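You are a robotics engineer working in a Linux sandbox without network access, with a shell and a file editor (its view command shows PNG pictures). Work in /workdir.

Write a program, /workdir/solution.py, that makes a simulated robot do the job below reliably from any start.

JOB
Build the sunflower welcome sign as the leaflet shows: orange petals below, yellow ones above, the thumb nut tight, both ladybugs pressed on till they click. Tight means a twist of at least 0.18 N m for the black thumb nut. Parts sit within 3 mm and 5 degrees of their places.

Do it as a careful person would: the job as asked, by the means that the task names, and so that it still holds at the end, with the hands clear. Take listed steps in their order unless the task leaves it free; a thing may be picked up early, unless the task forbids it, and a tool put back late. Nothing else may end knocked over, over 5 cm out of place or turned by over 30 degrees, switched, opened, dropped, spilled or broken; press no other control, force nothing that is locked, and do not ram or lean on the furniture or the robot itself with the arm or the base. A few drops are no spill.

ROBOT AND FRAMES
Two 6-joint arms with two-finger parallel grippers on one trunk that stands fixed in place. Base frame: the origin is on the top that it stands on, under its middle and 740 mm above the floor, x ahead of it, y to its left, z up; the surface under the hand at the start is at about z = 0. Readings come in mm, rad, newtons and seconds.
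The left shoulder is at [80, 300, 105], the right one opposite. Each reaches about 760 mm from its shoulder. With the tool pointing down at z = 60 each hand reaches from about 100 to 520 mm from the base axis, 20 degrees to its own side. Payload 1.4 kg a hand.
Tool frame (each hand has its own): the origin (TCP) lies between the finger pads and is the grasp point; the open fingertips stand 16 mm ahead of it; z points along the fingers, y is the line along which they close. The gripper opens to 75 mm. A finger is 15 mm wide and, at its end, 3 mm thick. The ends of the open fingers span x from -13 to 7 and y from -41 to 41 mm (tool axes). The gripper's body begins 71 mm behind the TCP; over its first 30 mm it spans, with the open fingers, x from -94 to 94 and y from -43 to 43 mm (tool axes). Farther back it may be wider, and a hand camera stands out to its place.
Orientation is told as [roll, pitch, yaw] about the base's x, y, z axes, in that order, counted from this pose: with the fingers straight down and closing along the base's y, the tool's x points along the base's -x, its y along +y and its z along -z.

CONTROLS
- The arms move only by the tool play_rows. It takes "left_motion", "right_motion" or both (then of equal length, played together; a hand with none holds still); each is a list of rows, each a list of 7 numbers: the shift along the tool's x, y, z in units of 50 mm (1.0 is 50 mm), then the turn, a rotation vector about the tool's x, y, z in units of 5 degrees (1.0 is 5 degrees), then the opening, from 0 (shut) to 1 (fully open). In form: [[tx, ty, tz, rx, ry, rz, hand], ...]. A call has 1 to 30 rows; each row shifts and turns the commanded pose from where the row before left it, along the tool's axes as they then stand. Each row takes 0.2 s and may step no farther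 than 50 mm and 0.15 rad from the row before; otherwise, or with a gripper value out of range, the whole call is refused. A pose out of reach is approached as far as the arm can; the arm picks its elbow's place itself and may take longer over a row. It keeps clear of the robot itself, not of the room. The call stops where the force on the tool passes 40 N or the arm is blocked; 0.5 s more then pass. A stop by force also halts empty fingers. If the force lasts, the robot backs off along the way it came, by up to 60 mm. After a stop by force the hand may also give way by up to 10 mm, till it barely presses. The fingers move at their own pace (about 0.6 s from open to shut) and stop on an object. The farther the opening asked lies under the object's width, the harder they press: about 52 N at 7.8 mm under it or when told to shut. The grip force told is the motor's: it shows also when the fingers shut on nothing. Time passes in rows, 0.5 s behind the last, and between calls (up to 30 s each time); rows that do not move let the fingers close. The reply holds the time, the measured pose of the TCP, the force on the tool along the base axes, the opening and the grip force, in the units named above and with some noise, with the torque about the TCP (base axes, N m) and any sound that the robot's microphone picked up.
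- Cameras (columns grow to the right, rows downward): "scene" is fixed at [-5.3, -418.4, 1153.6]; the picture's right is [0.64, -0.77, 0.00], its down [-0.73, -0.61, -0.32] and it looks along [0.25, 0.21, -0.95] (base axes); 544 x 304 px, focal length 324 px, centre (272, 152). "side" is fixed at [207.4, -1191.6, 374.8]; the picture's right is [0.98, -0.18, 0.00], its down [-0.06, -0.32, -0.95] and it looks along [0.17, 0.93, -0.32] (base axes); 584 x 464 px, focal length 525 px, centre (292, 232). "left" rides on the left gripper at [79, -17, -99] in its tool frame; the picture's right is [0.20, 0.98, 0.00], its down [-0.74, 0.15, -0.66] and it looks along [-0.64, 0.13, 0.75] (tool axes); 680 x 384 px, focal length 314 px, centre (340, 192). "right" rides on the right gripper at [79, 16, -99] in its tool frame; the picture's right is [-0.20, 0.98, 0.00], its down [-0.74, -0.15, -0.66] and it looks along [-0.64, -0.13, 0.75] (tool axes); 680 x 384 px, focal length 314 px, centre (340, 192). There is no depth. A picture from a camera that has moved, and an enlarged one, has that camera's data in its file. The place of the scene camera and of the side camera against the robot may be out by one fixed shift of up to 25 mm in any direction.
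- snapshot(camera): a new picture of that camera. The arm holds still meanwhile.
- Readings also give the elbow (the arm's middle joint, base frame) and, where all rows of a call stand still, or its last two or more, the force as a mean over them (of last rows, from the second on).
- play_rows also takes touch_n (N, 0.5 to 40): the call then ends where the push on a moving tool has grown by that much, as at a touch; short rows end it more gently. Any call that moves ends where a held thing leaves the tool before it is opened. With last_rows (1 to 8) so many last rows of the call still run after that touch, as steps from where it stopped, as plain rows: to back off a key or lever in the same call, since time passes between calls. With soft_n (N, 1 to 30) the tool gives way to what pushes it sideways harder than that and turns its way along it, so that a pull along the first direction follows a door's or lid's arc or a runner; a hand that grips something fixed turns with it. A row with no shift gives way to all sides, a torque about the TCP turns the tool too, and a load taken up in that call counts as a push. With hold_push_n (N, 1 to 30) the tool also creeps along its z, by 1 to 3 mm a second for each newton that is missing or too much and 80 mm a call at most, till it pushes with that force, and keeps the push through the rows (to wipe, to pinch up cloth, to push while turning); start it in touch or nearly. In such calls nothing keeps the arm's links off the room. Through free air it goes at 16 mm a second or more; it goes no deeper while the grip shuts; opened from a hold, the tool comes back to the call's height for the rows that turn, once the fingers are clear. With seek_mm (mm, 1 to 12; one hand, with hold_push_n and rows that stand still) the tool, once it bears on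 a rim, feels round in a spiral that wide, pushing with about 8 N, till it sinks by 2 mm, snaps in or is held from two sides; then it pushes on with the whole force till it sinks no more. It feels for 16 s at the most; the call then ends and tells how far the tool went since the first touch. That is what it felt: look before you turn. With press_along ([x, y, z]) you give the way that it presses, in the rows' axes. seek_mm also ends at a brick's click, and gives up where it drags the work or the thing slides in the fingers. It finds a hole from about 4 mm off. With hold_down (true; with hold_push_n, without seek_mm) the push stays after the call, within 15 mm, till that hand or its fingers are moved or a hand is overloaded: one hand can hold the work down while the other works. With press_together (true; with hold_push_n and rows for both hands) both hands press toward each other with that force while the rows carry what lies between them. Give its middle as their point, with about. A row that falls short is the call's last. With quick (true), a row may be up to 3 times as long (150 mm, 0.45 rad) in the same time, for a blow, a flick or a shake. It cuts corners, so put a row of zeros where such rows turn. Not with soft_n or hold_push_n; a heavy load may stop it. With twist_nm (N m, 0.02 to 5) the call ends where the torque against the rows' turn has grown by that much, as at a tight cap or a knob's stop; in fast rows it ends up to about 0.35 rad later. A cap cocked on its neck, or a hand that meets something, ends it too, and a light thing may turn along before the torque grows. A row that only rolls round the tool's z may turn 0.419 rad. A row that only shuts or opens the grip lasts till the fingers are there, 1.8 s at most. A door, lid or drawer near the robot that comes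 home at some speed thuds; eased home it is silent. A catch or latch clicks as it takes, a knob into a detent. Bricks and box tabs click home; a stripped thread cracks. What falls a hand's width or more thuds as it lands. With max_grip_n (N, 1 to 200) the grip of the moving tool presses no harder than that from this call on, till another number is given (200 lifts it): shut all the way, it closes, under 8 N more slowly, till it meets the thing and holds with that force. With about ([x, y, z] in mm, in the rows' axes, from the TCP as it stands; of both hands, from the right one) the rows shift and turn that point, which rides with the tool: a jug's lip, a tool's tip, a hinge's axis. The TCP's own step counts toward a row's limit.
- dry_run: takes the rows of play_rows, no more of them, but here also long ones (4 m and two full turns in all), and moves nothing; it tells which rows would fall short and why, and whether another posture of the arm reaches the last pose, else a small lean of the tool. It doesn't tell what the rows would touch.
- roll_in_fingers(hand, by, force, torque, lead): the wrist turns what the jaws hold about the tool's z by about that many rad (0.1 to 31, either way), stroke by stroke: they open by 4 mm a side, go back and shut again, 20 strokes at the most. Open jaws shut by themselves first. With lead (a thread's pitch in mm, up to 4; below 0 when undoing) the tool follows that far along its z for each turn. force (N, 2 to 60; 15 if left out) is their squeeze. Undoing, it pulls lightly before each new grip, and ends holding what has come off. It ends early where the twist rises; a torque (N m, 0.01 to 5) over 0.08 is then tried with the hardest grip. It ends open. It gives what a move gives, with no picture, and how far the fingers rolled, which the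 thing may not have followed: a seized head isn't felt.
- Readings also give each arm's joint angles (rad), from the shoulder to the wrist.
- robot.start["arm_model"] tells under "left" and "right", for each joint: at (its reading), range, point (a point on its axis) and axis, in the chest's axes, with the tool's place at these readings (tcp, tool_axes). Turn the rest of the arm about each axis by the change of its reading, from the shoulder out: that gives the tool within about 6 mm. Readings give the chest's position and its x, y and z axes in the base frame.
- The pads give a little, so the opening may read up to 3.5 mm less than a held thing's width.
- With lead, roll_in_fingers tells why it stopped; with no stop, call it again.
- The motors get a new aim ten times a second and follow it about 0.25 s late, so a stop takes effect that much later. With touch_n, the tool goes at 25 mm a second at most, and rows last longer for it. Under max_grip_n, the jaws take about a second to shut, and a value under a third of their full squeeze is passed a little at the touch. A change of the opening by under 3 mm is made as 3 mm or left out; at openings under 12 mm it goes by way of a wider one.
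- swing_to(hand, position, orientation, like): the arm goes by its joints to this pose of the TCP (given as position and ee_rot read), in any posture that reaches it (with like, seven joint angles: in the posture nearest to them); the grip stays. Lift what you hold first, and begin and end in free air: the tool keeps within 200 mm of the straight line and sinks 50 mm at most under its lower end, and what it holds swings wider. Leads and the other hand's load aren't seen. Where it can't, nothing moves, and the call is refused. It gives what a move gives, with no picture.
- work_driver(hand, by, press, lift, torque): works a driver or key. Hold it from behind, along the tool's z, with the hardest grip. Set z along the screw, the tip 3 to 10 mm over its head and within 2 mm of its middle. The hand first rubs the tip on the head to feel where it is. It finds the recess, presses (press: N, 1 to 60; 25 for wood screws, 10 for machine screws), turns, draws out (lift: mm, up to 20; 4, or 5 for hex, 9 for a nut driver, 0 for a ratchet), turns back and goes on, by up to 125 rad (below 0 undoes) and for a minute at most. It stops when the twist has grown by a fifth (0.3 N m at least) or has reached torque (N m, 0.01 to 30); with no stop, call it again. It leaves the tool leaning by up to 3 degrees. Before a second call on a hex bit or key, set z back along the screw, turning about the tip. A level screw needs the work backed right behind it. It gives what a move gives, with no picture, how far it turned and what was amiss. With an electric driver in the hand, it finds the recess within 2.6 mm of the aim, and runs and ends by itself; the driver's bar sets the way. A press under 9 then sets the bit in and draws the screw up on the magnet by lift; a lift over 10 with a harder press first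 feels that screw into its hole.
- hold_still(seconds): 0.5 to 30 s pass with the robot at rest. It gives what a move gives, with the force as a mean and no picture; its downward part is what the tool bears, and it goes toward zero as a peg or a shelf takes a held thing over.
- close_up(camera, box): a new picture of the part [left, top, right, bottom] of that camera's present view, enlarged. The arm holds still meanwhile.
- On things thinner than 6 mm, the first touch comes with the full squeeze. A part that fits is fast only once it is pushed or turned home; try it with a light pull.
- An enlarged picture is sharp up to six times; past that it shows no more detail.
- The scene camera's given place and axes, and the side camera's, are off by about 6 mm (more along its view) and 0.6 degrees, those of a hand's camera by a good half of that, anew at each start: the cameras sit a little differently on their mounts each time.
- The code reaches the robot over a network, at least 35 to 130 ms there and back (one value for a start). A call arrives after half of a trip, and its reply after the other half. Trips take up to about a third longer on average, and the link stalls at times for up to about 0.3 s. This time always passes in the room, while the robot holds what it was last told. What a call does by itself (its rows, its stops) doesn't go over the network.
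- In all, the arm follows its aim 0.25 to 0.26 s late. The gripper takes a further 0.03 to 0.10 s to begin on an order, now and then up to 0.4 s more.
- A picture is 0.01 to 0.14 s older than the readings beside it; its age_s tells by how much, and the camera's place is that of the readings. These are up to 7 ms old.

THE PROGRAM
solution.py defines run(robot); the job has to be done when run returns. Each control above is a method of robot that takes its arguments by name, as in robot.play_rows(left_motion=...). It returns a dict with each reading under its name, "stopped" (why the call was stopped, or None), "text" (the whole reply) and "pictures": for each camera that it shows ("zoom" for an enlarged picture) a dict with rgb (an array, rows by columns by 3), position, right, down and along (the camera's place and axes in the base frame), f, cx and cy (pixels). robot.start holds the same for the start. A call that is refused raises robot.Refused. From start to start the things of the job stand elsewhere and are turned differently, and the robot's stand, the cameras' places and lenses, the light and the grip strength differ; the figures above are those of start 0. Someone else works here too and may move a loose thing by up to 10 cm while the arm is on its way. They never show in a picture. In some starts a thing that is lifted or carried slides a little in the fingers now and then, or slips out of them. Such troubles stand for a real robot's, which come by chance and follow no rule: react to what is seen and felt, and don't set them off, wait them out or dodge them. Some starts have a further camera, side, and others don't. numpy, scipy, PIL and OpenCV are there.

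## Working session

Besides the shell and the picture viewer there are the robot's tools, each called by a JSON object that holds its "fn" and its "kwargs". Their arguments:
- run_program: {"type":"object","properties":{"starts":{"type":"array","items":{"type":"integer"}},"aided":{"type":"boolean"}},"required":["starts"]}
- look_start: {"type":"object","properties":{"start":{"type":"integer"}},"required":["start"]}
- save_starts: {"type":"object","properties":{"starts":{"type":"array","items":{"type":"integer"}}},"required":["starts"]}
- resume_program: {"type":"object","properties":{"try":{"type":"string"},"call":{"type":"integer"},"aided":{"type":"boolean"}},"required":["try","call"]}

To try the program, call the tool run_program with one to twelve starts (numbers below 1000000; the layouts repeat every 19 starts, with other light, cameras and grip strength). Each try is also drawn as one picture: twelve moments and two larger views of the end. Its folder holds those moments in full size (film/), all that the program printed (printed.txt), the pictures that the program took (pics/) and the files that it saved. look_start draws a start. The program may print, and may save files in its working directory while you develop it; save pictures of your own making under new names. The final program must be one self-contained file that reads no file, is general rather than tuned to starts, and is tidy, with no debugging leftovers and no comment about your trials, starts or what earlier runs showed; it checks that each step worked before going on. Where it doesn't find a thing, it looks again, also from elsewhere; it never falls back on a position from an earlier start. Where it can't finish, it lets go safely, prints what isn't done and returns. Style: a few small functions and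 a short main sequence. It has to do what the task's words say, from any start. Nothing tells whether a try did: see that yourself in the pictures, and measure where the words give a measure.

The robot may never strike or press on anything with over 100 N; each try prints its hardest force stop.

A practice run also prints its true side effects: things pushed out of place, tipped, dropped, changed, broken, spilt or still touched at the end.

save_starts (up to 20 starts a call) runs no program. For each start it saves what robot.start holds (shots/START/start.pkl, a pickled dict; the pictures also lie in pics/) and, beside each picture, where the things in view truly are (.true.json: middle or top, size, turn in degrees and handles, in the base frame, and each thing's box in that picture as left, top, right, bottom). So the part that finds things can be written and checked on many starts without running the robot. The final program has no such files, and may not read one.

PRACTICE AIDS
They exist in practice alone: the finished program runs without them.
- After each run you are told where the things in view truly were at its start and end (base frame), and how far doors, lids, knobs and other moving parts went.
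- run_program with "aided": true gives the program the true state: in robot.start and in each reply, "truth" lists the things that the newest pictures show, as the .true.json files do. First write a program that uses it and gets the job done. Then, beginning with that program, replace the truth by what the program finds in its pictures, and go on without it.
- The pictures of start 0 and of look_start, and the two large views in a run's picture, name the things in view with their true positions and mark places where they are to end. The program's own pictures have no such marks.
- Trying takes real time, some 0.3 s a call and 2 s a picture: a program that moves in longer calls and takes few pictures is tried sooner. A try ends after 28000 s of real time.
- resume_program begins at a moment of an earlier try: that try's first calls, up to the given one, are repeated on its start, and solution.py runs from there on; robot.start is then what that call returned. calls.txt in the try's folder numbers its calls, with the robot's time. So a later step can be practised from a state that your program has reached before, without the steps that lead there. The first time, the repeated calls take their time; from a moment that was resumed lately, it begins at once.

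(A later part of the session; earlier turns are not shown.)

```bash
cd /workdir; cat src/dbg.py src/e_x3.py src/e_x4.py; cat lg.sh ds.py ld.py t9.py t34.py; ls runs | tail -5; ls runs/028* | head -30
```

```text
# ---- development only
import time, pickle, builtins
np.set_printoptions(precision=2, suppress=True, linewidth=200)
_n = [0]; _B = [None]; CAP = [2600]
_log = open('log.txt', 'w')
def print(*a):
    builtins.print(*a, file=_log, flush=True)
def now(): return max(a.reply['time'] for a in _B[0].arms) if _B[0] else 0
def draw(view, things, scene, name):
    im = view.rgb[..., ::-1].astype(np.uint8).copy()
    for t in things:
        o = outline(view, t, scene + view.blockers)
        for p in o[1]: cv2.circle(im, tuple(int(x) for x in p + .5), 0, (255, 255, 0) if t.support > .55 else (255, 0, 255), -1)
    cv2.imwrite(name, im[::-1, ::-1])
def tw(T): return (twist(T) * [1, 1, 1, 57.3, 57.3, 57.3]).round(1)
def xyt(T): return np.r_[T[:3, 3], 57.3 * np.arccos(np.clip(T[2, 2], -1, 1)), 57.3 * np.arctan2(T[1, 0], T[0, 0])].round()
_fit = fit
def fit(views, things, known, slacks, reaches, shared=0):
    r = _fit(views, things, known, slacks, reaches, shared)
    if tuple(reaches[-2:]) == (2, 2) or tuple(reaches[-2:]) == (3, 2):
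        _n[0] += 1
        draw(views[0], things, things + known, f'f{_n[0]:03d}.jpg')
        print(f'   fit{_n[0]}', *[(s.used * [1, 1, 1, 57.3, 57.3, 57.3]).round(1) for s in slacks[:2]], ' '.join(f'{t.kind.name[:2]}{t.support:.2f}/{t.edges:.0f}' for t in things if t.edges))
    return r
def wrap(owner, name, before=None, after=None):
    get, put = (owner.__getitem__, owner.__setitem__) if isinstance(owner, dict) else (partial(getattr, owner), partial(setattr, owner))
    f = get(name)
    def g(*a, **k):
        if before: before(*a, **k)
        r = f(*a, **k)
        if after: after(r, *a, **k)
        return r
    put(name, g)
G = globals()
wrap(G, 'pick', lambda b, t: print(f'{t.part.kind.name} {t.arm.side} cost {t.cost:.1f}', xyt(t.part.T), 'r', int(t.arm.radius(t.part.T)), 'grip', xyt(t.grip @ inv(TIP)), 'open', t.opening, 't', now()),
     lambda r, b, t: print('    width', t.arm.width, 'grip', xyt(inv(t.arm.grip) @ inv(TIP))))
wrap(G, 'seat', lambda b, a, p: print('  seat', xyt(p.T), 'grip', xyt(inv(a.grip) @ inv(TIP)), round(a.held.support, 2), 't', now()))
wrap(G, 'put_down', lambda b, a, T: print('  ferry', xyt(T), 'grip', xyt(inv(a.grip) @ inv(TIP)), round(a.held.support, 2), 't', now()))
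wrap(G, 'line_up', None, lambda r, b, a, p: print('    lined', tw(inv(p.T) @ a.held.T), round(a.held.support, 2), (a.sag * 1000).round()))
wrap(G, 'lower', None, lambda r, a, T: print('    down', r, tw(inv(T) @ a.held.T), a.reply[a.side + '_force']))
wrap(G, 'click_on', None, lambda r, a, T: print('    click', r, tw(inv(T) @ a.held.T), a.reply[a.side + '_force']))
wrap(G, 'admit', lambda b, P: [print('    sits', round(min(misfit(p, q) for q in P), 1), tw(inv(min(P, key=partial(misfit, p)).T) @ p.T), round(p.support, 2), int(p.edges)) for p in b.strays])
wrap(Arm, 'press', None, lambda r, a, f, **k: print('    PRESS', f, k, a.held.clicked, now()))
wrap(Bench, 'search', lambda b, k: print('  SEARCH', k.name, now()))
wrap(Bench, 'take_bearings', None, lambda r, b: print('  BEARINGS', [sum(t.kind is k for t in b.loose) for k in PARTS], xyt(b.board.T), [(a.bias[12:] * 1000).round() for a in b.arms], now()))
def _stray(r, views, part, known, dice):
    _n[0] += 1
    print(f'  HUNT{_n[0]}', part.kind.name, xyt(part.T), '->', xyt(r.T), round(r.support, 2), int(r.edges), now())
    for k, v in enumerate(views): draw(v, [r], [r] + known, f'f{_n[0]:03d}_{k}.jpg')
    _P(open(f'hunt{_n[0]}.pkl', 'wb')).dump(([(v.rgb.astype(np.uint8), v.T, v.f, v.middle, v.blockers) for v in views], part, known))
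wrap(G, 'find_stray', None, _stray)
_shake = Arm.shake_along
def _shake_along(self, path, fade):
    if len(path) == 13 and len(fade) == 2 and self.held: print('    CIRCLE', self.held.T[2, 3].round(1))
    _shake(self, path, fade)
Arm.shake_along = _shake_along
wrap(Arm, 'settle', None, lambda r, a, T, within=np.inf: within < 99 and apart(T, a.tool(a.q))[0] > within and print('    UNSETTLED', (a.tool(a.q) - T)[:3, 3]))

class TimeUp(Exception): pass
class Counted:
    def __init__(self, robot, n=0): self._r, self._n = robot, n
    def __getattr__(self, name):
        value = getattr(self._r, name)
        if name in ('start', 'Refused'): return value
        def call(**kw):
            self._n += 1
            r = value(**kw)
            if name == 'dry_run' and 'short' in r['text'] and not QUIET: print('    DRY', r['text'][:200])
            return r
        return call
QUIET = False
class _P(pickle.Pickler):
    def persistent_id(self, o):
        if isinstance(o, Counted): return 'ROBOT'
        if isinstance(o, type) and globals().get(o.__name__) is o: return o.__name__
        if isinstance(o, Kind) or o is TABLE:
            for k, v in globals().items():
                if v is o: return k
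def checkpoint(bench):
    for arm in bench.arms:
        arm.reply = {k: v for k, v in arm.reply.items() if k != 'pictures'}
    sights = [arm.sight for arm in bench.arms]
    for v in sights: v.rgb = v.linear = v.unlike = None
    _P(open(f'ck{bench.robot._n}.pkl', 'wb')).dump((bench, bench.robot._scene))
    print('== checkpoint', bench.robot._n)
def _before_recover(bench):
    checkpoint(bench)
    if now() > CAP[0]: raise TimeUp()
wrap(G, 'recover', _before_recover)
def unpickle(path, counted=None):
    class U(pickle.Unpickler):
        def persistent_load(self, pid): return counted if pid == 'ROBOT' else globals()[pid]
    return U(open(path, 'rb')).load()
def restore(robot, path):
    counted = Counted(robot, int(path.split('ck')[-1][:-4]))
    bench, counted._scene = unpickle(path, counted)
    robot.start.setdefault('pictures', {})['scene'] = counted._scene
    _B[0] = bench
    return bench
def begin(robot):
    if RESUME: return restore(robot, RESUME)
    counted = Counted(robot); counted._scene = robot.start['pictures']['scene']
    _B[0] = Bench(counted)
    return _B[0]

def snap(robot, arm, tag):
    ims = []
    for cam in ('scene', 'side', arm.side):
        try: ims.append(robot.snapshot(camera=cam)['pictures'][cam]['rgb'][..., ::-1])
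        except Exception: pass
    h = max(i.shape[0] for i in ims)
    cv2.imwrite(f's{tag}.jpg', np.hstack([np.pad(i, ((0, h - len(i)), (0, 0), (0, 0))) for i in ims]))
def _after_read(r, self, reply):
    text = reply.get('text', '')
    if 'heard' in text: print('    HEARD', text.partition('heard')[2][:40].split('\n')[0], reply['time'])
    if (reply.get('stopped') and 'sank' not in reply['stopped']) or 'out of reach' in text:
        print('    STOP', reply['time'], reply['stopped'], 'tool', xyt(self.tool(self.q) @ inv(TIP)), 'q', self.q.round(2), 'F', reply[self.side + '_force'], text[text.find('out of reach'):][:200].replace('\n', ' | '))
        if 'force' in str(reply['stopped']) or 'blocked' in str(reply['stopped']): snap(self.robot, self, int(reply['time']))
wrap(Arm, 'read', None, _after_read)
def do_step(bench, step):
    for count in range(1 + sum(p.kind is step[0] for p in bench.placed), len(step[2]) + 1):
        if not persist(bench, partial(add_part, step=step, count=count)):
            print('GAVE UP', step[0].name)
            return False
    return True
RESUME = None
def circle(bench, arm, z=69):
    axis = bench.board.T @ FLOWER @ pose(z=z)
    q, ok = arm.solve(pose(*axis[:3, 3], rz=arm.bearing(axis) + np.arange(2.1, -2.1, -0.1)) @ TIP, margin=0.1)
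    runs = np.split(np.arange(len(ok)), np.flatnonzero(np.diff(ok)) + 1)
    return q[max(runs, key=lambda run: ok[run].sum())]

def helped(arm, path):
    return path + np.abs(FRICTION) * np.clip(np.gradient(path, axis=0) / 0.002, -1, 1) * 0.9 - arm.sag

def nut_test(bench, mode):
    arm = bench.arms[0]
    nut = next(p for p in bench.placed if p.kind is NUT)
    arm.set_opening(58)
    q = circle(bench, arm)
    print('circle', len(q), q[0], q[-1])
    reach(bench, arm, arm.tool(q[0]) @ pose(z=-30), arm.tool(q[0]))
    def grip(force):
        arm.settle(arm.tool(circle(bench, arm, 73)[0]))
        b0 = bench.board.T
        bench.unsettle(3, 0.02)
        bench.placed.remove(nut); bench.strays = [nut]
        try: bench.look(arm)
        finally: bench.placed.append(nut); bench.strays = []
        print('   board moved', tw(inv(b0) @ bench.board.T)[[0, 1, 5]], 'nut', tw(inv(bench.board.T @ FLOWER @ pose(z=66)) @ nut.T)[:5], round(nut.support, 2))
        nut.T = bench.board.T @ FLOWER @ pose(z=np.clip(nut.T[2, 3], 66, 73))
        q = circle(bench, arm)
        arm.settle(arm.tool(q[0]))
        arm.set_opening(0, max_grip_n=force)
        return q
    def back():
        arm.set_opening(58)
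        q = circle(bench, arm, 73)
        k = np.abs(q[:, 5] - arm.q[5]).argmin()
        if k: arm.play(q[:k + 1][::-1] - arm.sag)
    def rep(tag):
        r = arm.reply
        print('  ', tag, r['time'], 'tip', (inv(bench.board.T @ FLOWER) @ arm.tool(arm.q) @ inv(TIP))[:3, 3], 'J6', arm.q[5].round(3), 'lag', ((arm.command - arm.q) * 1000).round(), 'F', r['right_force'], 'T', r['right_ft_torque'], 'w', r['right_width'], r['right_grasp_force'])
    total = 0
    for n in range(15):
        q = grip(15 if mode < 2 else 200); rep('gripped'); j = arm.q[5]
        stopped = arm.play(helped(arm, q)[1:] if mode != 1 else q[1:] - arm.sag, twist_nm=0.15)
        total += abs(arm.q[5] - j); rep(f'stroke {n} {total:.1f} {stopped}')
        back()
        if stopped and total > 25: break
    checkpoint(bench)
    for n in range(2):
        q = grip(200); rep('gripped')
        fine = np.array([np.interp(np.arange(0, 12, 0.3), np.arange(len(q)), col) for col in q.T]).T
        if n == 0:
            stopped = arm.play(helped(arm, fine)[1:], twist_nm=0.3); rep(f'slow {stopped}')
        else:
            path = helped(arm, fine)
            for k in range(1, 20):
                arm.play(path[[k, k]]); rep(f'step {k}')
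                if abs(arm.reply['right_ft_torque'][2]) > (0.6 if mode else 1.0): break
        back()
    grip(200); arm.set_opening(58); arm.lift(30)
    nut.T = bench.board.T @ FLOWER @ pose(z=66)

def sweep(bench):
    global QUIET
    QUIET = True; out = []; rng = np.random.default_rng(1)
    for arm in bench.arms:
        s = -np.sign(arm.base[1, 3]); n = 0
        bench.go(arm, arm.solve(arm.base @ pose(rz=s * 0.6) @ pose(300, 0, 150) @ DOWN)[0])
        while n < 170:
            r, z, tilt, roll, lean = rng.uniform((180, 0, -0.45, -1.9, -0.5), (620, 130, 0.7, 1.9, 0.5))
            q, ok = arm.solve(arm.base @ pose(r, 0, z, lean, -tilt) @ pose(rz=roll) @ TIP)
            if not ok: continue
            n += 1
            path = np.array([q] * 16); path[:, 0] = s * np.r_[0.6, np.arange(1.0, 1.9, 0.06)]
            text = bench.robot.dry_run(**arm.rows(path))['text']
            out.append((arm.side, path, text, arm.links(path), arm.flange(path), arm.pivots))
        bench.park(arm)
    pickle.dump(out, open('sweep.pkl', 'wb')); QUIET = False

def run(robot):
    which = min(KEYS, key=lambda k: norm(np.array(robot.start['pictures']['scene']['position']) - KEYS[k]))
    bench = begin(robot); CAP[0] = 1150
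    modes = {10: 0, 16: 0, 0: 1, 18: 2, 8: 2, 4: 0}
    print('start', which)
    try:
        persist(bench, lambda b: True)
        if which in modes:
            STEPS[1] = (STAR, BOARD, [POST @ pose(z=16)]); STEPS[3] = (DISC, BOARD, [FLOWER @ pose(z=33)])
            if which == 4: sweep(bench)
            for k in (1, 3, 4):
                do_step(bench, STEPS[k])
            try: nut_test(bench, modes[which])
            except (Setback, StopIteration) as e: print('NUT TEST', repr(e))
            for k in (5, 6):
                do_step(bench, STEPS[k])
        else:
            for k in range(5):
                do_step(bench, STEPS[k])
    except TimeUp: print('TIME UP')
    checkpoint(bench)
    print(time.process_time(), [(a.bias[12:] * 1000).round() for a in bench.arms])
KEYS = {0: [-5.3, -418.4, 1153.6], 1: [399.7, -83.3, 1229.6], 2: [331.6, -409.3, 1211.6], 3: [24.7, -427.0, 1132.6], 4: [13.9, -301.3, 1208.6], 5: [19.5, -206.2, 1144.5], 6: [-93.8, -226.5, 1158.8], 7: [359.6, -299.7, 1222.8], 8: [-128.6, -569.3, 1488.9], 9: [102.3, -92.5, 1186.7], 10: [42.9, -27.2, 1146.0], 11: [16.8, -147.9, 1188.1], 12: [63.7, -221.1, 1218.3], 13: [1.9, -284.1, 1187.9], 14: [-36.9, -196.4, 1232.7], 15: [-21.7, -396.9, 1198.4], 16: [-29.3, -209.9, 1161.4], 17: [118.1, -452.3, 1485.3], 18: [-67.4, -165.2, 1135.0]}
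def run(robot):
    bench = begin(robot); CAP[0] = 260
    try:
        persist(bench, lambda b: True)
        do_step(bench, STEPS[1])
        bench.hunt(next(t for t in bench.loose if t.kind is ORANGE))
        bench.strays = []
    except TimeUp: print('TIME UP')
    print(time.process_time())
#!/bin/bash
grep -v -e '^   fit' -e checkpoint -e '^chest' -e 'joints allow a turn.*\]$' $1/log.txt | uniq | sed -E 's/time: [0-9.]+ \| right_position.*(elbow: [^|]*\|)//; s/the commanded pose is now the measured one//; s/chest axes: \[\[[^|]*\]\]//; s/chest position: [^|]*\|//; s/ +/ /g' | cut -c1-${2:-200}
from ld import *
import glob, json, cv2
def pictures(run):
    """(call number, side, picture) of all hand pictures"""
    calls=[l.split() for l in open(run+'/calls.txt')]
    snaps=[int(c[0]) for c in calls if c[3]=='snapshot']
    pics=[f for f in glob.glob(run+'/pics/*.json') if f.endswith(('right.json','left.json','scene.json','side.json')) and '/000_' not in f]
    pics.sort(key=lambda f:int(os.path.basename(f).split('_')[0]))
    assert len(pics)==len(snaps),(len(pics),len(snaps))
    for c,f in zip(snaps,pics):
        if f.endswith(('right.json','left.json')): yield c,int(f.endswith('left.json')),f
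def load(f):
    p=json.load(open(f)); p['rgb']=cv2.imread(f[:-4]+'png')[...,::-1].copy(); return p
def cks(run): return sorted(int(s.split('ck')[-1][:-4]) for s in glob.glob(run+'/ck*.pkl'))
class Fake:
    def __init__(s,p,side): s.p,s.side=p,side
    def snapshot(s,camera): return {'pictures':{camera:s.p}}
def lasts(g,run):
    """bench at each checkpoint, with the arm and the picture taken right before it"""
    P={c:(a,f) for c,a,f in pictures(run)}
    for c in cks(run):
        if c in P:
            b=ck(g,f'{run}/ck{c}.pkl'); arm=b.arms[P[c][0]]
            if arm.held: continue
            arm.robot=Fake(load(P[c][1]),arm.side)
            yield c,b,arm
def firsts(g,run):
    """bench at each checkpoint, with the arm set for the first hand picture after it"""
    P=list(pictures(run)); C=cks(run)
    for c,nxt in zip(C,C[1:]+[10**6]):
        k=[p for p in P if c<p[0]<=nxt]
        if not k: continue
        b=ck(g,f'{run}/ck{c}.pkl')
        if any(a.held for a in b.arms): continue
        p=load(k[0][2]); arm=b.arms[k[0][1]]; arm.robot=Fake(p,arm.side); arm.width=56
        arm.q=arm.solve(g['nominal_camera'](p)@np.linalg.inv(arm.mount))[0]
        yield c,b,arm
import runpy, types, os, pickle, numpy as np
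def world(sol):
    cwd=os.getcwd(); os.chdir('/workdir/tmp')
    g={}; exec(compile(open(os.path.join(cwd,sol)).read(),sol,'exec'),g); os.chdir(cwd)
    import builtins; g['print']=builtins.print
    return g
class R: start={}
def ck(g,path): return g['restore'](R(),path)
import sys,time
for f in ('a_shapes','b_vision','c_arm','d_bench','e_job'): exec(open(f'src/{f}.py').read())
import fake,json,pickle
np.set_printoptions(precision=1,suppress=True,linewidth=200)
K={'blue sign board':BOARD,'orange petal':ORANGE,'yellow petal':YELLOW,'star plate':STAR,'brown seed disc':DISC,'green wooden leaf':LEAF}
EX=pickle.load(open('tmp/extra.pkl','rb'))
def world(i):
    r=fake.Robot(i); b=Bench(r)
    for t in json.load(open(f'shots/{i}/pics/000_scene.true.json'))['things']:
        k=K[t['name']]; th=Thing(k,pose(*t['centre'][:2],rz=np.radians(t['yaw']-90*(k is STAR))))
        if k is BOARD: b.board=th
        else: b.loose.append(th)
    for n,T in EX[i]: b.loose.append(Thing(next(k for k in PARTS if k.name==n),T))
    p=r.start['pictures']['scene']; v=View(p,nominal_camera(p),table_colour(p['rgb'])); L=find_leaflet(v)
    if L is not None: b.fixed.append(Thing(LEAFLET,L))
    b.extent=np.vstack([b.extent]+[t.T[:2,3] for t in b.things()])
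    return b
if __name__=='__main__':
  for i in map(int,sys.argv[1:]):
    b=world(i); out=[]; t0=time.time()
    import os
    if os.environ.get('FAR'): FAR=1; far=[t for t in b.loose if min(a.radius(t.T) for a in b.arms)>490]
    else: far=b.loose[:]
    for kind,by,offs in STEPS:
        if by is STAR and not any(t.kind is STAR for t in b.placed): b.placed.append(Thing(STAR,b.board.T@POST@pose(z=27)))
        for n in range(25):
            pl=open_places(b,kind,by,offs)
            if not pl or not any(t.kind is kind for t in b.loose): break
            hide=[t for t in b.loose if t.kind is kind and t not in far]; b.loose=[t for t in b.loose if t not in hide]
            if not any(t.kind is kind for t in b.loose): break
            w=choose_take(b,kind,pl)
            if not w:
                out.append(f'!!{kind.name[:2]}'+str([(twist(t.T)[[0,1,5]]*[1,1,57.3]).round().astype(int).tolist() for t in b.loose if t.kind is kind])); 
                b.loose=[t for t in b.loose if t.kind is not kind]; break
            if not w.opening:
                T=w.part.T@w.grip@inv(TIP); out.append(f'~{w.arm.side[0].upper()}{w.cost:.0f}[r{w.arm.radius(w.part.T):.0f} tip{w.arm.radius(T):.0f} t{np.arccos(-w.grip[2,2]):.2f} J{w.arm.solve(w.part.T@w.grip)[0][[2,5]]}]'); w.part.T=pull(w.part.T@w.grip,0.8)@w.part.T; continue
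            rough=not any(np.allclose(w.grip,g) for g in grasps(kind))
            if os.environ.get('FAR'):
                b.loose.remove(w.part); out.append(f"{kind.name[:2]}{w.arm.side[0].upper()}{w.cost:.0f}"+(f'[r{w.arm.radius(w.part.T):.0f} t{np.arccos(-w.grip[2,2]):.2f} o{w.opening:.0f}]' if rough else '')); continue
            a=w.arm; a.held,a.grip,a.width=w.part,inv(w.grip),kind.grip[0]-1.5; w.part.support=1; b.loose.remove(w.part); r=a.radius(w.part.T)
            try: p=choose_place(b,a,pl)
            except Setback: out.append('!!noplace'); a.held=None; continue
            a.held=None; w.part.T=p.T
            out.append(f"{'>' if p.carrier is TABLE else kind.name[:2]}{a.side[0].upper()}{w.cost:.0f}"+(f'[r{r:.0f} t{np.arccos(-w.grip[2,2]):.2f} o{w.opening:.0f}]' if rough else ''))
            (b.loose if p.carrier is TABLE else b.placed).append(w.part)
    print(i,f'{time.time()-t0:.0f}s',' '.join(out),flush=True)
import sys
sys.argv=sys.argv[:1]
exec(open('t9.py').read().split("if __name__")[0])
import re
np.set_printoptions(precision=0,suppress=True,linewidth=200)
D=pickle.load(open('runs/028_start4/sweep.pkl','rb'))
b=Bench(fake.Robot(4)); arm=b.arms[0]
mast=Thing(Kind('m',None,TRUNK.solids[:2],None),pose()); base=Thing(Kind('m',None,TRUNK.solids[2:4],None),pose())
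rows=[]
for side,path,text,links,fl,piv in D:
    if side=='left': continue
    m=re.search(r"row (\d+): the arm would meet the robot's body; short by ([\d.]+)",text)
    if not m and 'short' in text: print(text[20:150]); continue
    k=int(m.group(1))-1 if m else None
    c,r=arm.spheres(path,75)
    J=carry(links,piv[:,None])[:,:,0]
    fore=J[:,2,None]+(J[:,3]-J[:,2])[:,None]*np.linspace(0,1,8)[:,None]
    c=np.concatenate([c,fore,J[:,4:]],1); r=np.r_[r,[35]*8,35,35]
    gap=clearance(c,[mast],r+200)-r; g=gap.min(1)
    if k is None: rows.append((999,g.min(),g.min(),gap[g.argmin()].argmin(),0,*c[g.argmin(),gap[g.argmin()].argmin()],0)); continue
    s=gap[k].argmin(); rows.append((k,g[k-1],g[k],s,float(m.group(2)),*c[k,s],(clearance(c[k],[base],r+200)-r).min()))
R=np.array(rows)
print(len(r))
for x in R[np.argsort(-R[:,2])][:45]: print(x)
h=R[R[:,0]<999]; print(np.percentile(h[:,2],[5,25,50,75,95]),np.percentile(h[:,1],[5,25,50,75,95]))
028_start4
028_start5
028_start7
028_start8
028_start9
runs/028_start0:
calls.txt
ck109.pkl
ck127.pkl
ck143.pkl
ck148.pkl
ck159.pkl
ck164.pkl
ck175.pkl
ck180.pkl
ck191.pkl
ck2.pkl
ck200.pkl
ck305.pkl
ck315.pkl
ck339.pkl
ck351.pkl
ck364.pkl
ck377.pkl
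ck387.pkl
ck51.pkl
ck61.pkl
ck75.pkl
ck85.pkl
f001.jpg
f002.jpg
f003.jpg
f004.jpg
f005.jpg
f006.jpg
```

```bash
cd /workdir; ls runs/028_start10 | tr '\n' ' '; echo; ./lg.sh runs/028_start10 180 | tail -80; ./lg.sh runs/028_start4 180 | tail -40
```

```text
calls.txt ck102.pkl ck111.pkl ck2.pkl ck219.pkl ck230.pkl ck239.pkl ck248.pkl ck262.pkl ck276.pkl ck288.pkl ck297.pkl ck306.pkl ck319.pkl ck328.pkl ck342.pkl ck348.pkl ck371.pkl ck376.pkl ck399.pkl ck404.pkl ck52.pkl ck63.pkl ck76.pkl ck85.pkl f001.jpg f002.jpg f003.jpg f004.jpg f005.jpg f006.jpg f007.jpg f008.jpg f009.jpg f010.jpg f011.jpg f012.jpg f013.jpg f014.jpg f015.jpg f016.jpg f017.jpg f018.jpg f019.jpg f020.jpg f021.jpg f022.jpg f023.jpg f024.jpg f025.jpg f026.jpg f027.jpg f028.jpg f029.jpg f030.jpg f031.jpg f032.jpg f033.jpg f034.jpg f035.jpg f036.jpg f037.jpg f038.jpg f039.jpg f040.jpg f041.jpg f042.jpg f043.jpg f044.jpg f045.jpg f046.jpg f047.jpg f048.jpg f049.jpg f050.jpg f051.jpg f052.jpg f053.jpg f054.jpg f055.jpg f056.jpg f057.jpg f058.jpg f059.jpg f060.jpg f061.jpg f062.jpg f063.jpg f064.jpg f065.jpg f066.jpg f067.jpg f068.jpg f069.jpg f070.jpg f071.jpg f072.jpg f073.jpg f074.jpg f075.jpg f076.jpg f077.jpg film film.png log.txt pics printed.txt solution.py 
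 down True [-0. -0.7 0.5 -0.3 0. -0.1] [0.2, -0.2, 2.0]
 sits 0.5 [ 0.2 -0.3 -0.1 0.2 -0.2 -0.1] 0.91 884
seed disc right cost 0.8 [ 56. -498. 0. 0. 0.] r 198 grip [ 0. 0. 13. 0. -90.] open 59 t 141.3
 width 46.5 grip [ 0. 0. 13. 0. -90.]
 seat [ 324. -267. 33. 0. -0.] grip [ 0. -1. 12. 0. -90.] 0.99 t 170.3
 lined [-0.5 0.7 15.9 0.4 0.8 -0. ] 0.97 [-4. -5. 1. 4. -1. -6.]
 down True [-0.4 1.3 0.8 -0. -0.2 0.1] [-1.0, -1.1, 1.8]
 sits 2.0 [-0.1 0.6 1.5 0.2 -0.3 0. ] 0.98 474
thumb nut right cost 1.0 [ 243. -652. 0. 0. 0.] r 396 grip [-0. 0. 3. 0. 30.] open 43 t 220.1
 width 30.0 grip [ 1. 1. 3. 0. 30.]
 seat [ 322. -266. 72. 0. -121.] grip [-0. 0. 1. 1. 30.] 0.76 t 253.2
 lined [-0.6 0.7 10.9 -6.9 11.9 0.1] 0.69 [-4. 4. 6. -3. 3. -6.]
 down True [-0.6 -0.3 0.1 -0.4 0.9 -0.3] [-0.4, -1.3, 1.6]
 sits 2.7 [-1.4 0.3 1.8 1.3 0.3 -0. ] 0.8 210
circle 41 [ 0.3 -0.07 2.06 1.13 1.57 -1.9 ] [-0.03 -0.06 2.05 1.13 1.57 1.77]
 board moved [0.7 0.1 0.2] nut [0. 1.2 7.5 1.2 0.1] 0.77
 gripped 333.2 tip [-1.47 1.3 69.6 ] J6 -1.893 lag [ 0. 3. -9. 11. 4. 1.] F [-0.3, 0.5, 0.1] T [-0.04, 0.05, -0.02] w 31.0 15.4
 stroke 0 3.6 False 344.4 tip [-1.56 -0.99 68.51] J6 1.748 lag [ 5. -21. 9. 13. 2. 44.] F [1.3, 1.1, -0.3] T [-0.01, -0.21, 0.04] w 30.8 13.8
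 board moved [ 0.2 -0.3 0. ] nut [ 0.6 1.4 7.5 -0.7 1.2] 0.77
 gripped 370.7 tip [-0.61 1.87 69.73] J6 -1.9 lag [ 6. 4. -9. 9. 6. 8.] F [0.3, -0.3, 0.3] T [-0.03, 0.11, 0.0] w 31.2 14.7
 stroke 1 7.3 False 381.4 tip [-2.75 -1.2 68.67] J6 1.749 lag [ 6. -20. 9. 11. 5. 45.] F [1.9, 0.9, -0.6] T [-0.11, -0.23, 0.04] w 31.2 14.9
 board moved [ 0.6 -0.3 -0.1] nut [ 0.1 0.9 5.8 -3.4 2.2] 0.76
 gripped 406.7 tip [-0.17 1.88 68.3 ] J6 -1.904 lag [ 8. 0. -11. 10. 7. 10.] F [0.3, 0.0, 0.1] T [-0.03, 0.01, -0.01] w 31.2 14.5
 stroke 2 10.9 False 417.4 tip [-2.97 -1.04 67.45] J6 1.748 lag [ 9. -25. 6. 14. 10. 46.] F [3.2, 1.7, 0.6] T [-0.09, 0.03, 0.04] w 31.2 14.6
 board moved [-0.6 -0.6 0.3] nut [ 0.5 1.1 5.6 -0.2 -0.9] 0.83
 gripped 442.4 tip [-0.1 1.43 68.54] J6 -1.899 lag [ 11. 4. -12. 9. 9. 12.] F [0.6, 0.1, -0.6] T [-0.03, 0.04, 0.01] w 30.8 14.1
 stroke 3 14.6 False 452.4 tip [-0.75 -0.91 67.89] J6 1.748 lag [ 16. -21. 6. 12. 5. 50.] F [2.2, 1.0, 0.0] T [-0.17, 0.0, 0.03] w 30.5 14.0
 board moved [ 0.1 -0.4 0.1] nut [ 0.7 1. 5.2 -0.1 0.4] 0.87
 gripped 476.8 tip [-0.18 1.78 70.31] J6 -1.901 lag [10. 4. -5. 0. 8. 13.] F [-0.1, 0.7, 0.7] T [0.01, 0.02, 0.0] w 31.2 15.0
 stroke 4 18.2 False 486.4 tip [-1.44 -0.85 69.54] J6 1.748 lag [ 13. -16. 12. 8. 7. 51.] F [1.6, 1.5, 0.6] T [-0.16, -0.16, 0.04] w 31.2 15.2
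 board moved [-0.1 -0.2 0.1] nut [ 0.7 1.3 4.6 -0. -0.2] 0.85
 gripped 511.1 tip [-0.22 1.72 70.15] J6 -1.9 lag [ 8. 8. -3. -2. 9. 11.] F [-0.1, -1.4, -0.6] T [0.04, 0.01, 0.01] w 30.8 13.8
 stroke 5 21.9 False 521.4 tip [-0.78 -0.6 69.1 ] J6 1.739 lag [ 14. -13. 15. 6. 6. 58.] F [1.7, 0.6, 0.5] T [-0.08, -0.09, 0.03] w 30.8 13.2
 board moved [ 0.6 -0.5 -0.1] nut [0.9 1.5 4.2 1.2 2.1] 0.72
 gripped 546.3 tip [-0.55 1.69 68.06] J6 -1.899 lag [11. 4. -6. 5. 11. 12.] F [0.8, 0.4, -0.5] T [-0.03, 0.04, 0.0] w 31.0 15.8
 stroke 6 25.5 False 557.4 tip [-1.3 -1.01 67.43] J6 1.742 lag [ 14. -20. 10. 11. 9. 55.] F [1.7, 1.6, -0.6] T [-0.15, -0.24, 0.03] w 31.0 15.2
 board moved [-0.2 -0. 0.2] nut [ 0.6 1.1 3. -0.3 -1.3] 0.72
 gripped 582.4 tip [ 0.08 1.86 69.5 ] J6 -1.901 lag [11. 2. -4. 1. 8. 15.] F [0.0, -0.5, 0.2] T [0.0, 0.01, -0.02] w 31.0 14.6
 stroke 7 29.2 False 594.4 tip [-1.45 -0.65 68.74] J6 1.746 lag [ 16. -16. 10. 14. 10. 54.] F [1.8, 1.0, 0.9] T [-0.12, -0.07, 0.07] w 31.0 14.4
 board moved [ 0.1 -0.2 0. ] nut [ 0.7 1.1 2.4 -1. 2. ] 0.66
 gripped 618.8 tip [-0.04 1.73 68.86] J6 -1.9 lag [13. 4. -7. 5. 10. 16.] F [0.3, 0.5, 0.5] T [0.03, -0.03, -0.01] w 30.5 12.6
 stroke 8 32.8 False 628.9 tip [-1.45 -0.62 68.03] J6 1.745 lag [ 18. -17. 8. 15. 11. 56.] F [0.8, 1.1, -0.1] T [-0.13, -0.21, 0.04] w 30.5 11.9
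 board moved [ 0.3 -0.5 -0.1] nut [0.6 1.5 1.9 0.8 1.8] 0.73
 gripped 653.2 tip [-0.42 1.88 69.31] J6 -1.901 lag [15. 5. -7. 8. 11. 20.] F [0.7, 0.4, -0.3] T [-0.01, 0.01, 0.0] w 31.0 14.9
 STOP 658.9 stopped in row 17 (right hand): the torque grew by the amount asked; tool [ 318. -268. 69. 1. 29.] q [ 0.2 0.14 1.84 1.14 1.58 -0.38] F [-0.2, 0.3, -0.1] e
NUT TEST Setback('stopped in row 17 (right hand): the torque grew by the amount asked; ')
leaf right cost 6.0 [ 352. -745. 0. 0. 69.] r 532 grip [ -7. 0. 4. 32. 180.] open 57.5 t 661.6
 width 46.0 grip [ -7. 0. 5. 32. 180.]
 ferry [ 145. -529. 0. 0. 59.] grip [ -12. -0. 4. 32. -178.] 0.96 t 692.9
leaf right cost 0.7 [ 145. -529. 0. 0. 59.] r 244 grip [ -5. 0. 2. 0. 180.] open 57.5 t 720.6
 width 46.0 grip [ -5. 0. 2. 0. 180.]
 seat [ 248. -434. 16. 0. -108.] grip [ -6. -0. 2. 1. -180.] 0.89 t 745.7
 lined [-0.3 0.6 24.4 0.7 0. 0.1] 0.91 [-2. 4. 3. -2. -2. -1.]
 down True [ 0.2 1.3 0.4 0. -0. 0.1] [0.2, 0.7, 1.9]
 sits 1.1 [ 0.2 0.3 0.4 0.3 -0.7 0.1] 1.0 410
 UNSETTLED [ 0.81 -0.55 3.01]
leaf right cost 4.6 [ 479. -686. 0. 0. -124.] r 570 grip [-1. 1. 6. 40. 30.] open 74 t 839.7
 width 47.5 grip [-0. 2. 4. 40. 30.]
 ferry [ 132. -556. 0. 0. -120.] grip [-4. 0. 3. 38. 15.] 0.96 t 879.8
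leaf right cost 1.0 [ 132. -556. 0. 0. -120.] r 265 grip [-5. 0. 2. 0. 0.] open 57.5 t 908.4
 width 46.0 grip [-5. -0. 2. 0. 0.]
 seat [ 388. -434. 16. 0. -72.] grip [-4. 0. 2. 0. 0.] 0.9 t 934.4
 lined [ 0.7 0. 24. -0.4 -0.1 -0.2] 0.91 [-2. 8. -3. -1. 2. 0.]
 down True [-0.7 -0.1 1.3 0.1 0. 0.2] [-0.6, 0.8, 1.0]
 sits 1.4 [-0.4 0.5 0.6 -0.7 0. -0. ] 0.95 415
ladybug right cost 0.9 [ 337. -560. -0. 0. 0.] r 379 grip [ 0. 0. 2. 0. -150.] open 34 t 968.2
 width 21.5 grip [ 0. 0. 4. 0. -150.]
 seat [ 248. -434. 28. 0. -150.] grip [ 1. 0. 5. 0. -150.] 0.78 t 997.0
 lined [ 0.5 -0.8 9.8 0.2 -0.1 -0.1] 0.87 [-5. 11. 1. -7. -1. -4.]
 HEARD : snap 1025.4
 PRESS 14 {'seek_mm': 3} True 1026.3
 click True [-1.8 0.4 -1.7 0.3 0.4 0.2] [-0.7, 0.9, 0.9]
 sits 1.1 [-0.7 -0.1 -0.2 -1.2 0.6 -0. ] 1.0 150
Trying again: the ladybug is not where it was
 SEARCH ladybug 1066.0
Trying again: the ladybug is not where it was
 SEARCH ladybug 1123.2
Trying again: the ladybug is not where it was
TIME UP
175.661109321 [array([ 2., -11.]), array([ 5., -16.])]
 stroke 7 29.9 False 807.9 tip [-1.43 -0.22 67.97] J6 1.817 lag [ 21. -19. 9. 18. 7. 41.] F [1.9, 0.3, -0.8] T [-0.1, -0.12, 0.02] w 31.1 12.3
 board moved [ 0.1 -0.6 0. ] nut [ 0.8 1.5 2.5 -0.2 -0.6] 0.64
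 gripped 833.3 tip [-0.36 1.51 71.19] J6 -1.926 lag [14. 8. -6. 1. 3. 10.] F [0.8, 0.0, -0.3] T [0.02, 0.02, 0.02] w 30.7 12.6
 stroke 8 33.6 False 844.3 tip [-2.42 0.4 69.47] J6 1.806 lag [ 21. -18. 13. 19. 13. 52.] F [2.1, 0.6, 0.7] T [-0.06, -0.21, 0.05] w 30.7 11.9
 board moved [-0. -0.1 0. ] nut [ 0.8 1.5 1.8 -2.1 0.9] 0.55
 gripped 869.9 tip [ 0.24 1.39 71. ] J6 -1.931 lag [18. 8. -5. 2. 5. 15.] F [-0.9, -0.4, 0.0] T [0.04, -0.12, 0.02] w 30.7 13.2
 STOP 872.8 stopped in row 9 (right hand): the torque grew by the amount asked; tool [ 305. -258. 71. 0. 84.] q [ 0.34 -0.01 1.99 1.14 1.59 -1.13] F [-0.4, 0.8, 1.6] e
NUT TEST Setback('stopped in row 9 (right hand): the torque grew by the amount asked; ')
leaf right cost 1.4 [ 251. -741. 0. 0. -104.] r 480 grip [-4. 0. 3. 11. 0.] open 57.5 t 875.8
 width 45.9 grip [-4. -0. 2. 11. 0.]
 seat [ 237. -425. 16. 0. -107.] grip [-5. -0. 3. 11. 1.] 0.94 t 911.2
 lined [ 0.5 0.6 22.5 -0.1 0.1 -0. ] 0.88 [-0. 6. 2. -2. -0. -0.]
 down True [-0.5 -0.1 -0. 0. 0. 0.3] [-0.2, 0.0, 2.5]
 sits 0.8 [-0.4 0.5 0.1 0.1 -0.2 0.1] 0.83 343
leaf right cost 3.4 [ 381. -796. -0. 0. -5.] r 590 grip [-1. -0. 5. 44. -6.] open 57.5 t 945.1
 width 46.2 grip [-1. -0. 6. 44. -6.]
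 ferry [ 207. -564. 0. 0. -38.] grip [-2. -1. 5. 44. -6.] 0.89 t 976.7
leaf right cost 1.0 [ 207. -564. 0. 0. -38.] r 302 grip [-5. 0. 2. 0. 0.] open 57.5 t 1003.4
 width 45.9 grip [-5. -0. 2. 0. 0.]
 seat [ 378. -421. 16. 0. -71.] grip [-4. -0. 2. 1. -0.] 0.91 t 1031.4
 lined [ 1. 0.5 24.7 0.1 -0.2 -0.1] 0.85 [ 1. 7. 1. 0. 1. -2.]
 CIRCLE 22.7
 down True [ 0. 0.1 1.1 0. 0.3 -0. ] [1.7, 0.2, 1.4]
 sits 1.5 [-0.5 0.4 0.9 -0.3 0.2 -0.3] 0.83 372
ladybug right cost 0.9 [ 461. -453. -0. 0. 0.] r 429 grip [ 0. 0. 2. 0. -120.] open 34 t 1071.1
 width 21.1 grip [ -0. -0. 3. 0. -120.]
Trying again: the board is not where it was
 BEARINGS [0, 0, 6, 6, 0, 1, 0] [ 307. -314. -0. 0. -89.] [array([ 5., -7.]), array([ 8., -4.])] 1119.2
 seat [ 240. -426. 27. 0. -179.] grip [ 0. -0. 4. 1. -120.] 0.93 t 1119.2
 lined [-0.1 0.6 12.3 0. 0.2 -0.1] 0.83 [-2. 5. 2. -1. -2. -3.]
 PRESS 14 {'seek_mm': 3} False 1159.9
 PRESS 20 {} False 1165.7
 click False [-1. 6. 5.3 4.2 2.5 -0.2] [-0.3, 0.6, 5.4]
 lined [ 0.4 -0.3 13.6 0.2 0. -0.1] 0.89 [2. 2. 3. 1. 1. 3.]
 PRESS 14 {'seek_mm': 3} False 1201.1
 PRESS 20 {} False 1207.3
 click False [-0.2 1.3 5.2 3.1 2.2 0.3] [0.0, 2.2, 6.0]
Trying again: the ladybug does not go down
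TIME UP
117.096881758 [array([ 5., -8.]), array([ 8., -4.])]
```

View /workdir/start0/pics/000_side.png

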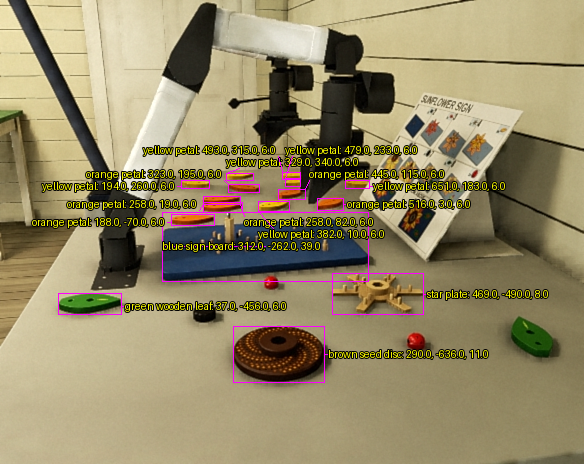

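```bash
cd /workdir; tail -22 runs/028_start4/log.txt | cut -c1-220; grep -n -B12 -A6 snap runs/028_start10/log.txt | cut -c1-200; tail -12 runs/028_start4/calls.txt | cut -c1-250; grep -h -e CIRCLE -e down -e lined runs/028_start{1,3,5,7,9,12,13,18}/log.txt 2>/dev/null | cut -c1-90 | grep -B1 -A2 CIRCLE | head -90
```

```text
   fit63 [ 0.  0. -0. -0. -0.  0.] [-0.  0. -0.  0. -0.  0.] or0.90/210 or0.75/209 or0.75/210 or0.67/223 or0.78/208 or0.81/225 ye0.99/189 ye0.98/193 ye0.92/181 ye0.91/191 ye0.79/199 ye0.95/220 la0.83/73
   fit64 [-0.2 -0.4 -0.8  0.  -0.1  0. ] [ 0.  -0.3 -0.  -0.  -0.   0.3] bo0.91/751 st0.89/167 se0.81/220 th0.44/102 le0.95/301 le0.93/137 la0.96/123 or0.96/177
  BEARINGS [0, 0, 6, 6, 0, 1, 0] [ 307. -314.   -0.    0.  -89.] [array([ 5., -7.]), array([ 8., -4.])] 1119.2
   fit65 [-0.3 -0.3 -0.5  0.  -0.1  0. ] [-0.  -0.1 -0.  -0.  -0.   0. ] bo0.93/749 st0.94/164 se0.82/219 th0.47/106 le0.95/301 le0.99/136 la0.93/122 or0.96/177
  seat [ 240. -426.   27.    0. -179.] grip [   0.   -0.    4.    1. -120.] 0.93 t 1119.2
   fit66 [-0.2 -0.9  0.2  0.2  0.  -0.2] [ 0.2 -0.3  0.  -0.   0.  -0.2] bo0.92/918 st0.92/53 se0.56/42 le0.95/315 le0.99/239 la0.78/122
   fit67 [ 0.1 -0.5  0.2  0.2 -0.  -0. ] [-0.1 -0.1  0.  -0.   0.  -0. ] bo0.97/914 st0.69/42 se0.91/21 le0.93/345 le1.00/229 la0.83/122
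    lined [-0.1  0.6 12.3  0.   0.2 -0.1] 0.83 [-2.  5.  2. -1. -2. -3.]
    PRESS 14 {'seek_mm': 3} False 1159.9
    PRESS 20 {} False 1165.7
    click False [-1.   6.   5.3  4.2  2.5 -0.2] [-0.3, 0.6, 5.4]
   fit68 [ 0.  -0.   0.4  0.1 -0.   0. ] [-0.1  0.   0.  -0.  -0.   0.1] bo0.94/917 st0.96/53 se0.44/42 le0.98/311 le1.00/235 la0.85/122
   fit69 [-0.1 -0.   0.1  0.1 -0.  -0. ] [ 0.1  0.   0.  -0.   0.  -0. ] bo0.93/913 st0.77/47 se0.78/27 le0.93/345 le0.99/233 la0.89/122
    lined [ 0.4 -0.3 13.6  0.2  0.  -0.1] 0.89 [2. 2. 3. 1. 1. 3.]
    PRESS 14 {'seek_mm': 3} False 1201.1
    PRESS 20 {} False 1207.3
    click False [-0.2  1.3  5.2  3.1  2.2  0.3] [0.0, 2.2, 6.0]
Trying again: the ladybug does not go down
== checkpoint 685
TIME UP
== checkpoint 685
117.096881758 [array([ 5., -8.]), array([ 8., -4.])]
147-   fit61 [ 0.4  0.4 -0.7  0.  -0.  -0.1] [ 0.3 -0.1 -0.   0.   0.  -0.1] bo0.95/643 le0.73/264 le0.95/415 la0.77/71
148-    sits 1.4 [-0.4  0.5  0.6 -0.7  0.  -0. ] 0.95 415
149-== checkpoint 319
150-ladybug right cost 0.9 [ 337. -560.   -0.    0.    0.] r 379 grip [   0.    0.    2.    0. -150.] open 34 t 968.2
151-   fit62 [-0.3  0.3 -0.6 -0.  -0.1 -0. ] [-0.2  0.1 -0.   0.   0.  -0. ] bo0.99/501 le0.68/354 la0.86/154
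152-    width 21.5 grip [   0.    0.    4.    0. -150.]
153-== checkpoint 328
154-   fit63 [ 0.1  0.4 -0.4 -0.  -0.1  0. ] [-0.1 -0.1 -0.   0.   0.  -0. ] bo0.99/487 le0.63/313 la0.78/138
155-  seat [ 248. -434.   28.    0. -150.] grip [   1.    0.    5.    0. -150.] 0.78 t 997.0
156-   fit64 [ 0.   0.1 -0.2  0.2 -0.  -0. ] [ 0.1  0.2 -0.  -0.   0.   0. ] bo0.96/881 st0.94/70 se0.73/54 le0.96/349 le0.97/238 la0.84/137 or0.26/143
157-   fit65 [ 0.1  0.  -0.3  0.2 -0.   0. ] [ 0.   0.2 -0.  -0.   0.   0. ] bo0.95/906 st0.85/78 se0.81/38 le0.96/387 le1.00/233 la0.87/138
158-    lined [ 0.5 -0.8  9.8  0.2 -0.1 -0.1] 0.87 [-5. 11.  1. -7. -1. -4.]
159:    HEARD : snap 1025.4
160-    PRESS 14 {'seek_mm': 3} True 1026.3
161-    click True [-1.8  0.4 -1.7  0.3  0.4  0.2] [-0.7, 0.9, 0.9]
162-   fit66 [-0.2  0.2 -0.2  0.1 -0.   0. ] [ 0.2  0.  -0.  -0.   0.   0. ] bo0.93/816 st0.93/93 se0.91/101 le0.99/378 le0.95/258 la1.00/151
163-    sits 1.1 [-0.7 -0.1 -0.2 -1.2  0.6 -0. ] 1.0 150
164-== checkpoint 342
165-   fit67 [0. 0. 0. 0. 0. 0.] [0. 0. 0. 0. 0. 0.] 
674 1159.9 s swing_to
675 1164.6 s play_rows
676 1165.7 s swing_to
677 1171.1 s play_rows
678 1171.4 s snapshot
679 1176.8 s play_rows
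680 1177.1 s snapshot
681 1182.2 s play_rows
682 1200.0 s play_rows
683 1201.1 s swing_to
684 1206.3 s play_rows
685 1207.3 s swing_to
    lined [ 0.3  0.8 13.7  0.  -0.1 -0.3] 0.75 [ 1.  3.  5.  1.  2. -4.]
    CIRCLE 42.0
    down False [-0.9  2.2  8.8  0.4  0.4  0.6] [-0.2, -0.5, 5.7]
    lined [-0.1 -0.1 12.9  0.2  0.3 -0.1] 0.78 [ 1.  4.  6.  0.  3. -5.]
--
    lined [-0.5 -0.7 11.7 -0.1  0.3 -0.3] 0.97 [ 2.  6. -3.  3.  2. -1.]
    CIRCLE 22.5
    down True [ 0.5 -0.1  0.4  0.  -0.2  0.2] [-0.2, 0.6, 0.2]
    lined [-1.   0.5 13.1 -0.3  0.3  0.2] 0.95 [-2.  1.  7. -2. -0. -2.]
--
    lined [-1.  -0.4 13.2 -0.4 -0.3  0. ] 0.81 [ 0.  8.  2.  2.  2. -2.]
    CIRCLE 41.7
    down True [-0.8 -0.4 -0.5  0.2  0.1  0.1] [-0.5, -0.1, -0.8]
    lined [ 0.2  0.8 14.1  0.1  0.3 -0.1] 0.9 [-0.  6.  3. -2.  1. -3.]
--
    lined [ 0.2 -0.1 13.1  0.  -0.  -0. ] 0.93 [ 6.  3.  6. -3.  1.  3.]
    CIRCLE 40.8
    down True [-0.4 -0.8  0.2 -0.1 -0.  -0. ] [-1.1, -0.6, 0.6]
    lined [-0.6  0.9 12.9 -0.1 -0.   0.2] 0.83 [ 4. 10.  2. -2.  2.  6.]
--
    lined [ 0.   0.4 23.  -0.4  0.4 -0.3] 0.98 [-1.  3.  0.  1. -0. -1.]
    CIRCLE 26.5
    down False [ 1.2  1.1 10.4  0.6 -0.3  0.7] [0.9, 1.2, 7.5]
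    lined [-0.7 -0.8 22.2 -0.3  0.2  0. ] 0.96 [-0.  6. -1. -0. -2. -1.]
    CIRCLE 26.6
    down False [ 1.2  0.2 10.6  0.5  0.1  0.3] [0.9, 1.3, 6.7]
Trying again: the leaf does not go down
    lined [-0.2 -0.  22.8 -0.3  0.3 -0. ] 0.96 [-2.  7. -3.  3. -2. -1.]
    CIRCLE 26.7
    down False [ 0.7  0.5 10.5  0.8 -0.2  0.9] [0.5, 0.4, 7.2]
    lined [ 0.6 -1.  22.7 -0.2  0.2  0.1] 0.95 [ 0.  5. -1.  1. -2. -2.]
    CIRCLE 26.8
    down False [ 1.5  0.4 10.6  0.6 -0.2  0.5] [-0.7, 0.9, 6.8]
Trying again: the leaf does not go down
```

```bash
cd /workdir; ls runs/028_start10/pics | tail -42 | grep png | tr '\n' ' '; ls tmp | tr '\n' ' '; cat show.py | head -30
```

```text
424_zoom.png 429_right.png 434_zoom.png 435_zoom.png 436_zoom.png 437_zoom.png 438_zoom.png 439_zoom.png 440_zoom.png 441_zoom.png 442_zoom.png 445_zoom.png 446_zoom.png 447_zoom.png 448_zoom.png 449_zoom.png 450_zoom.png 451_zoom.png 452_zoom.png 453_zoom.png 458_right.png a.png a.txt b.png b.txt board.pkl bug.png c.png colours.pkl disc.png extra.pkl leaf.png log.txt m.png nut.png nuts.pkl o orange.png p1.txt p2.txt post.png res.pkl sol025.py sol028.py src025 star.png sweep.npz t9a.txt t9b.txt w yellow.png z1.pkl z2.pkl import sys,cv2,numpy as np; from mont import mont
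ims=[];L=[]
run=sys.argv[1]; cols=int(sys.argv[2]); sc=float(sys.argv[3])
for a in sys.argv[4:]:
    s,n=a.split('/'); ims.append(cv2.imread(f'runs/{run}_start{s}/f{int(n):03d}.jpg')); L.append(a)
mont(ims,cols,'tmp/m.png',sc,L)
```

View /workdir/runs/028_start10/f066.jpg

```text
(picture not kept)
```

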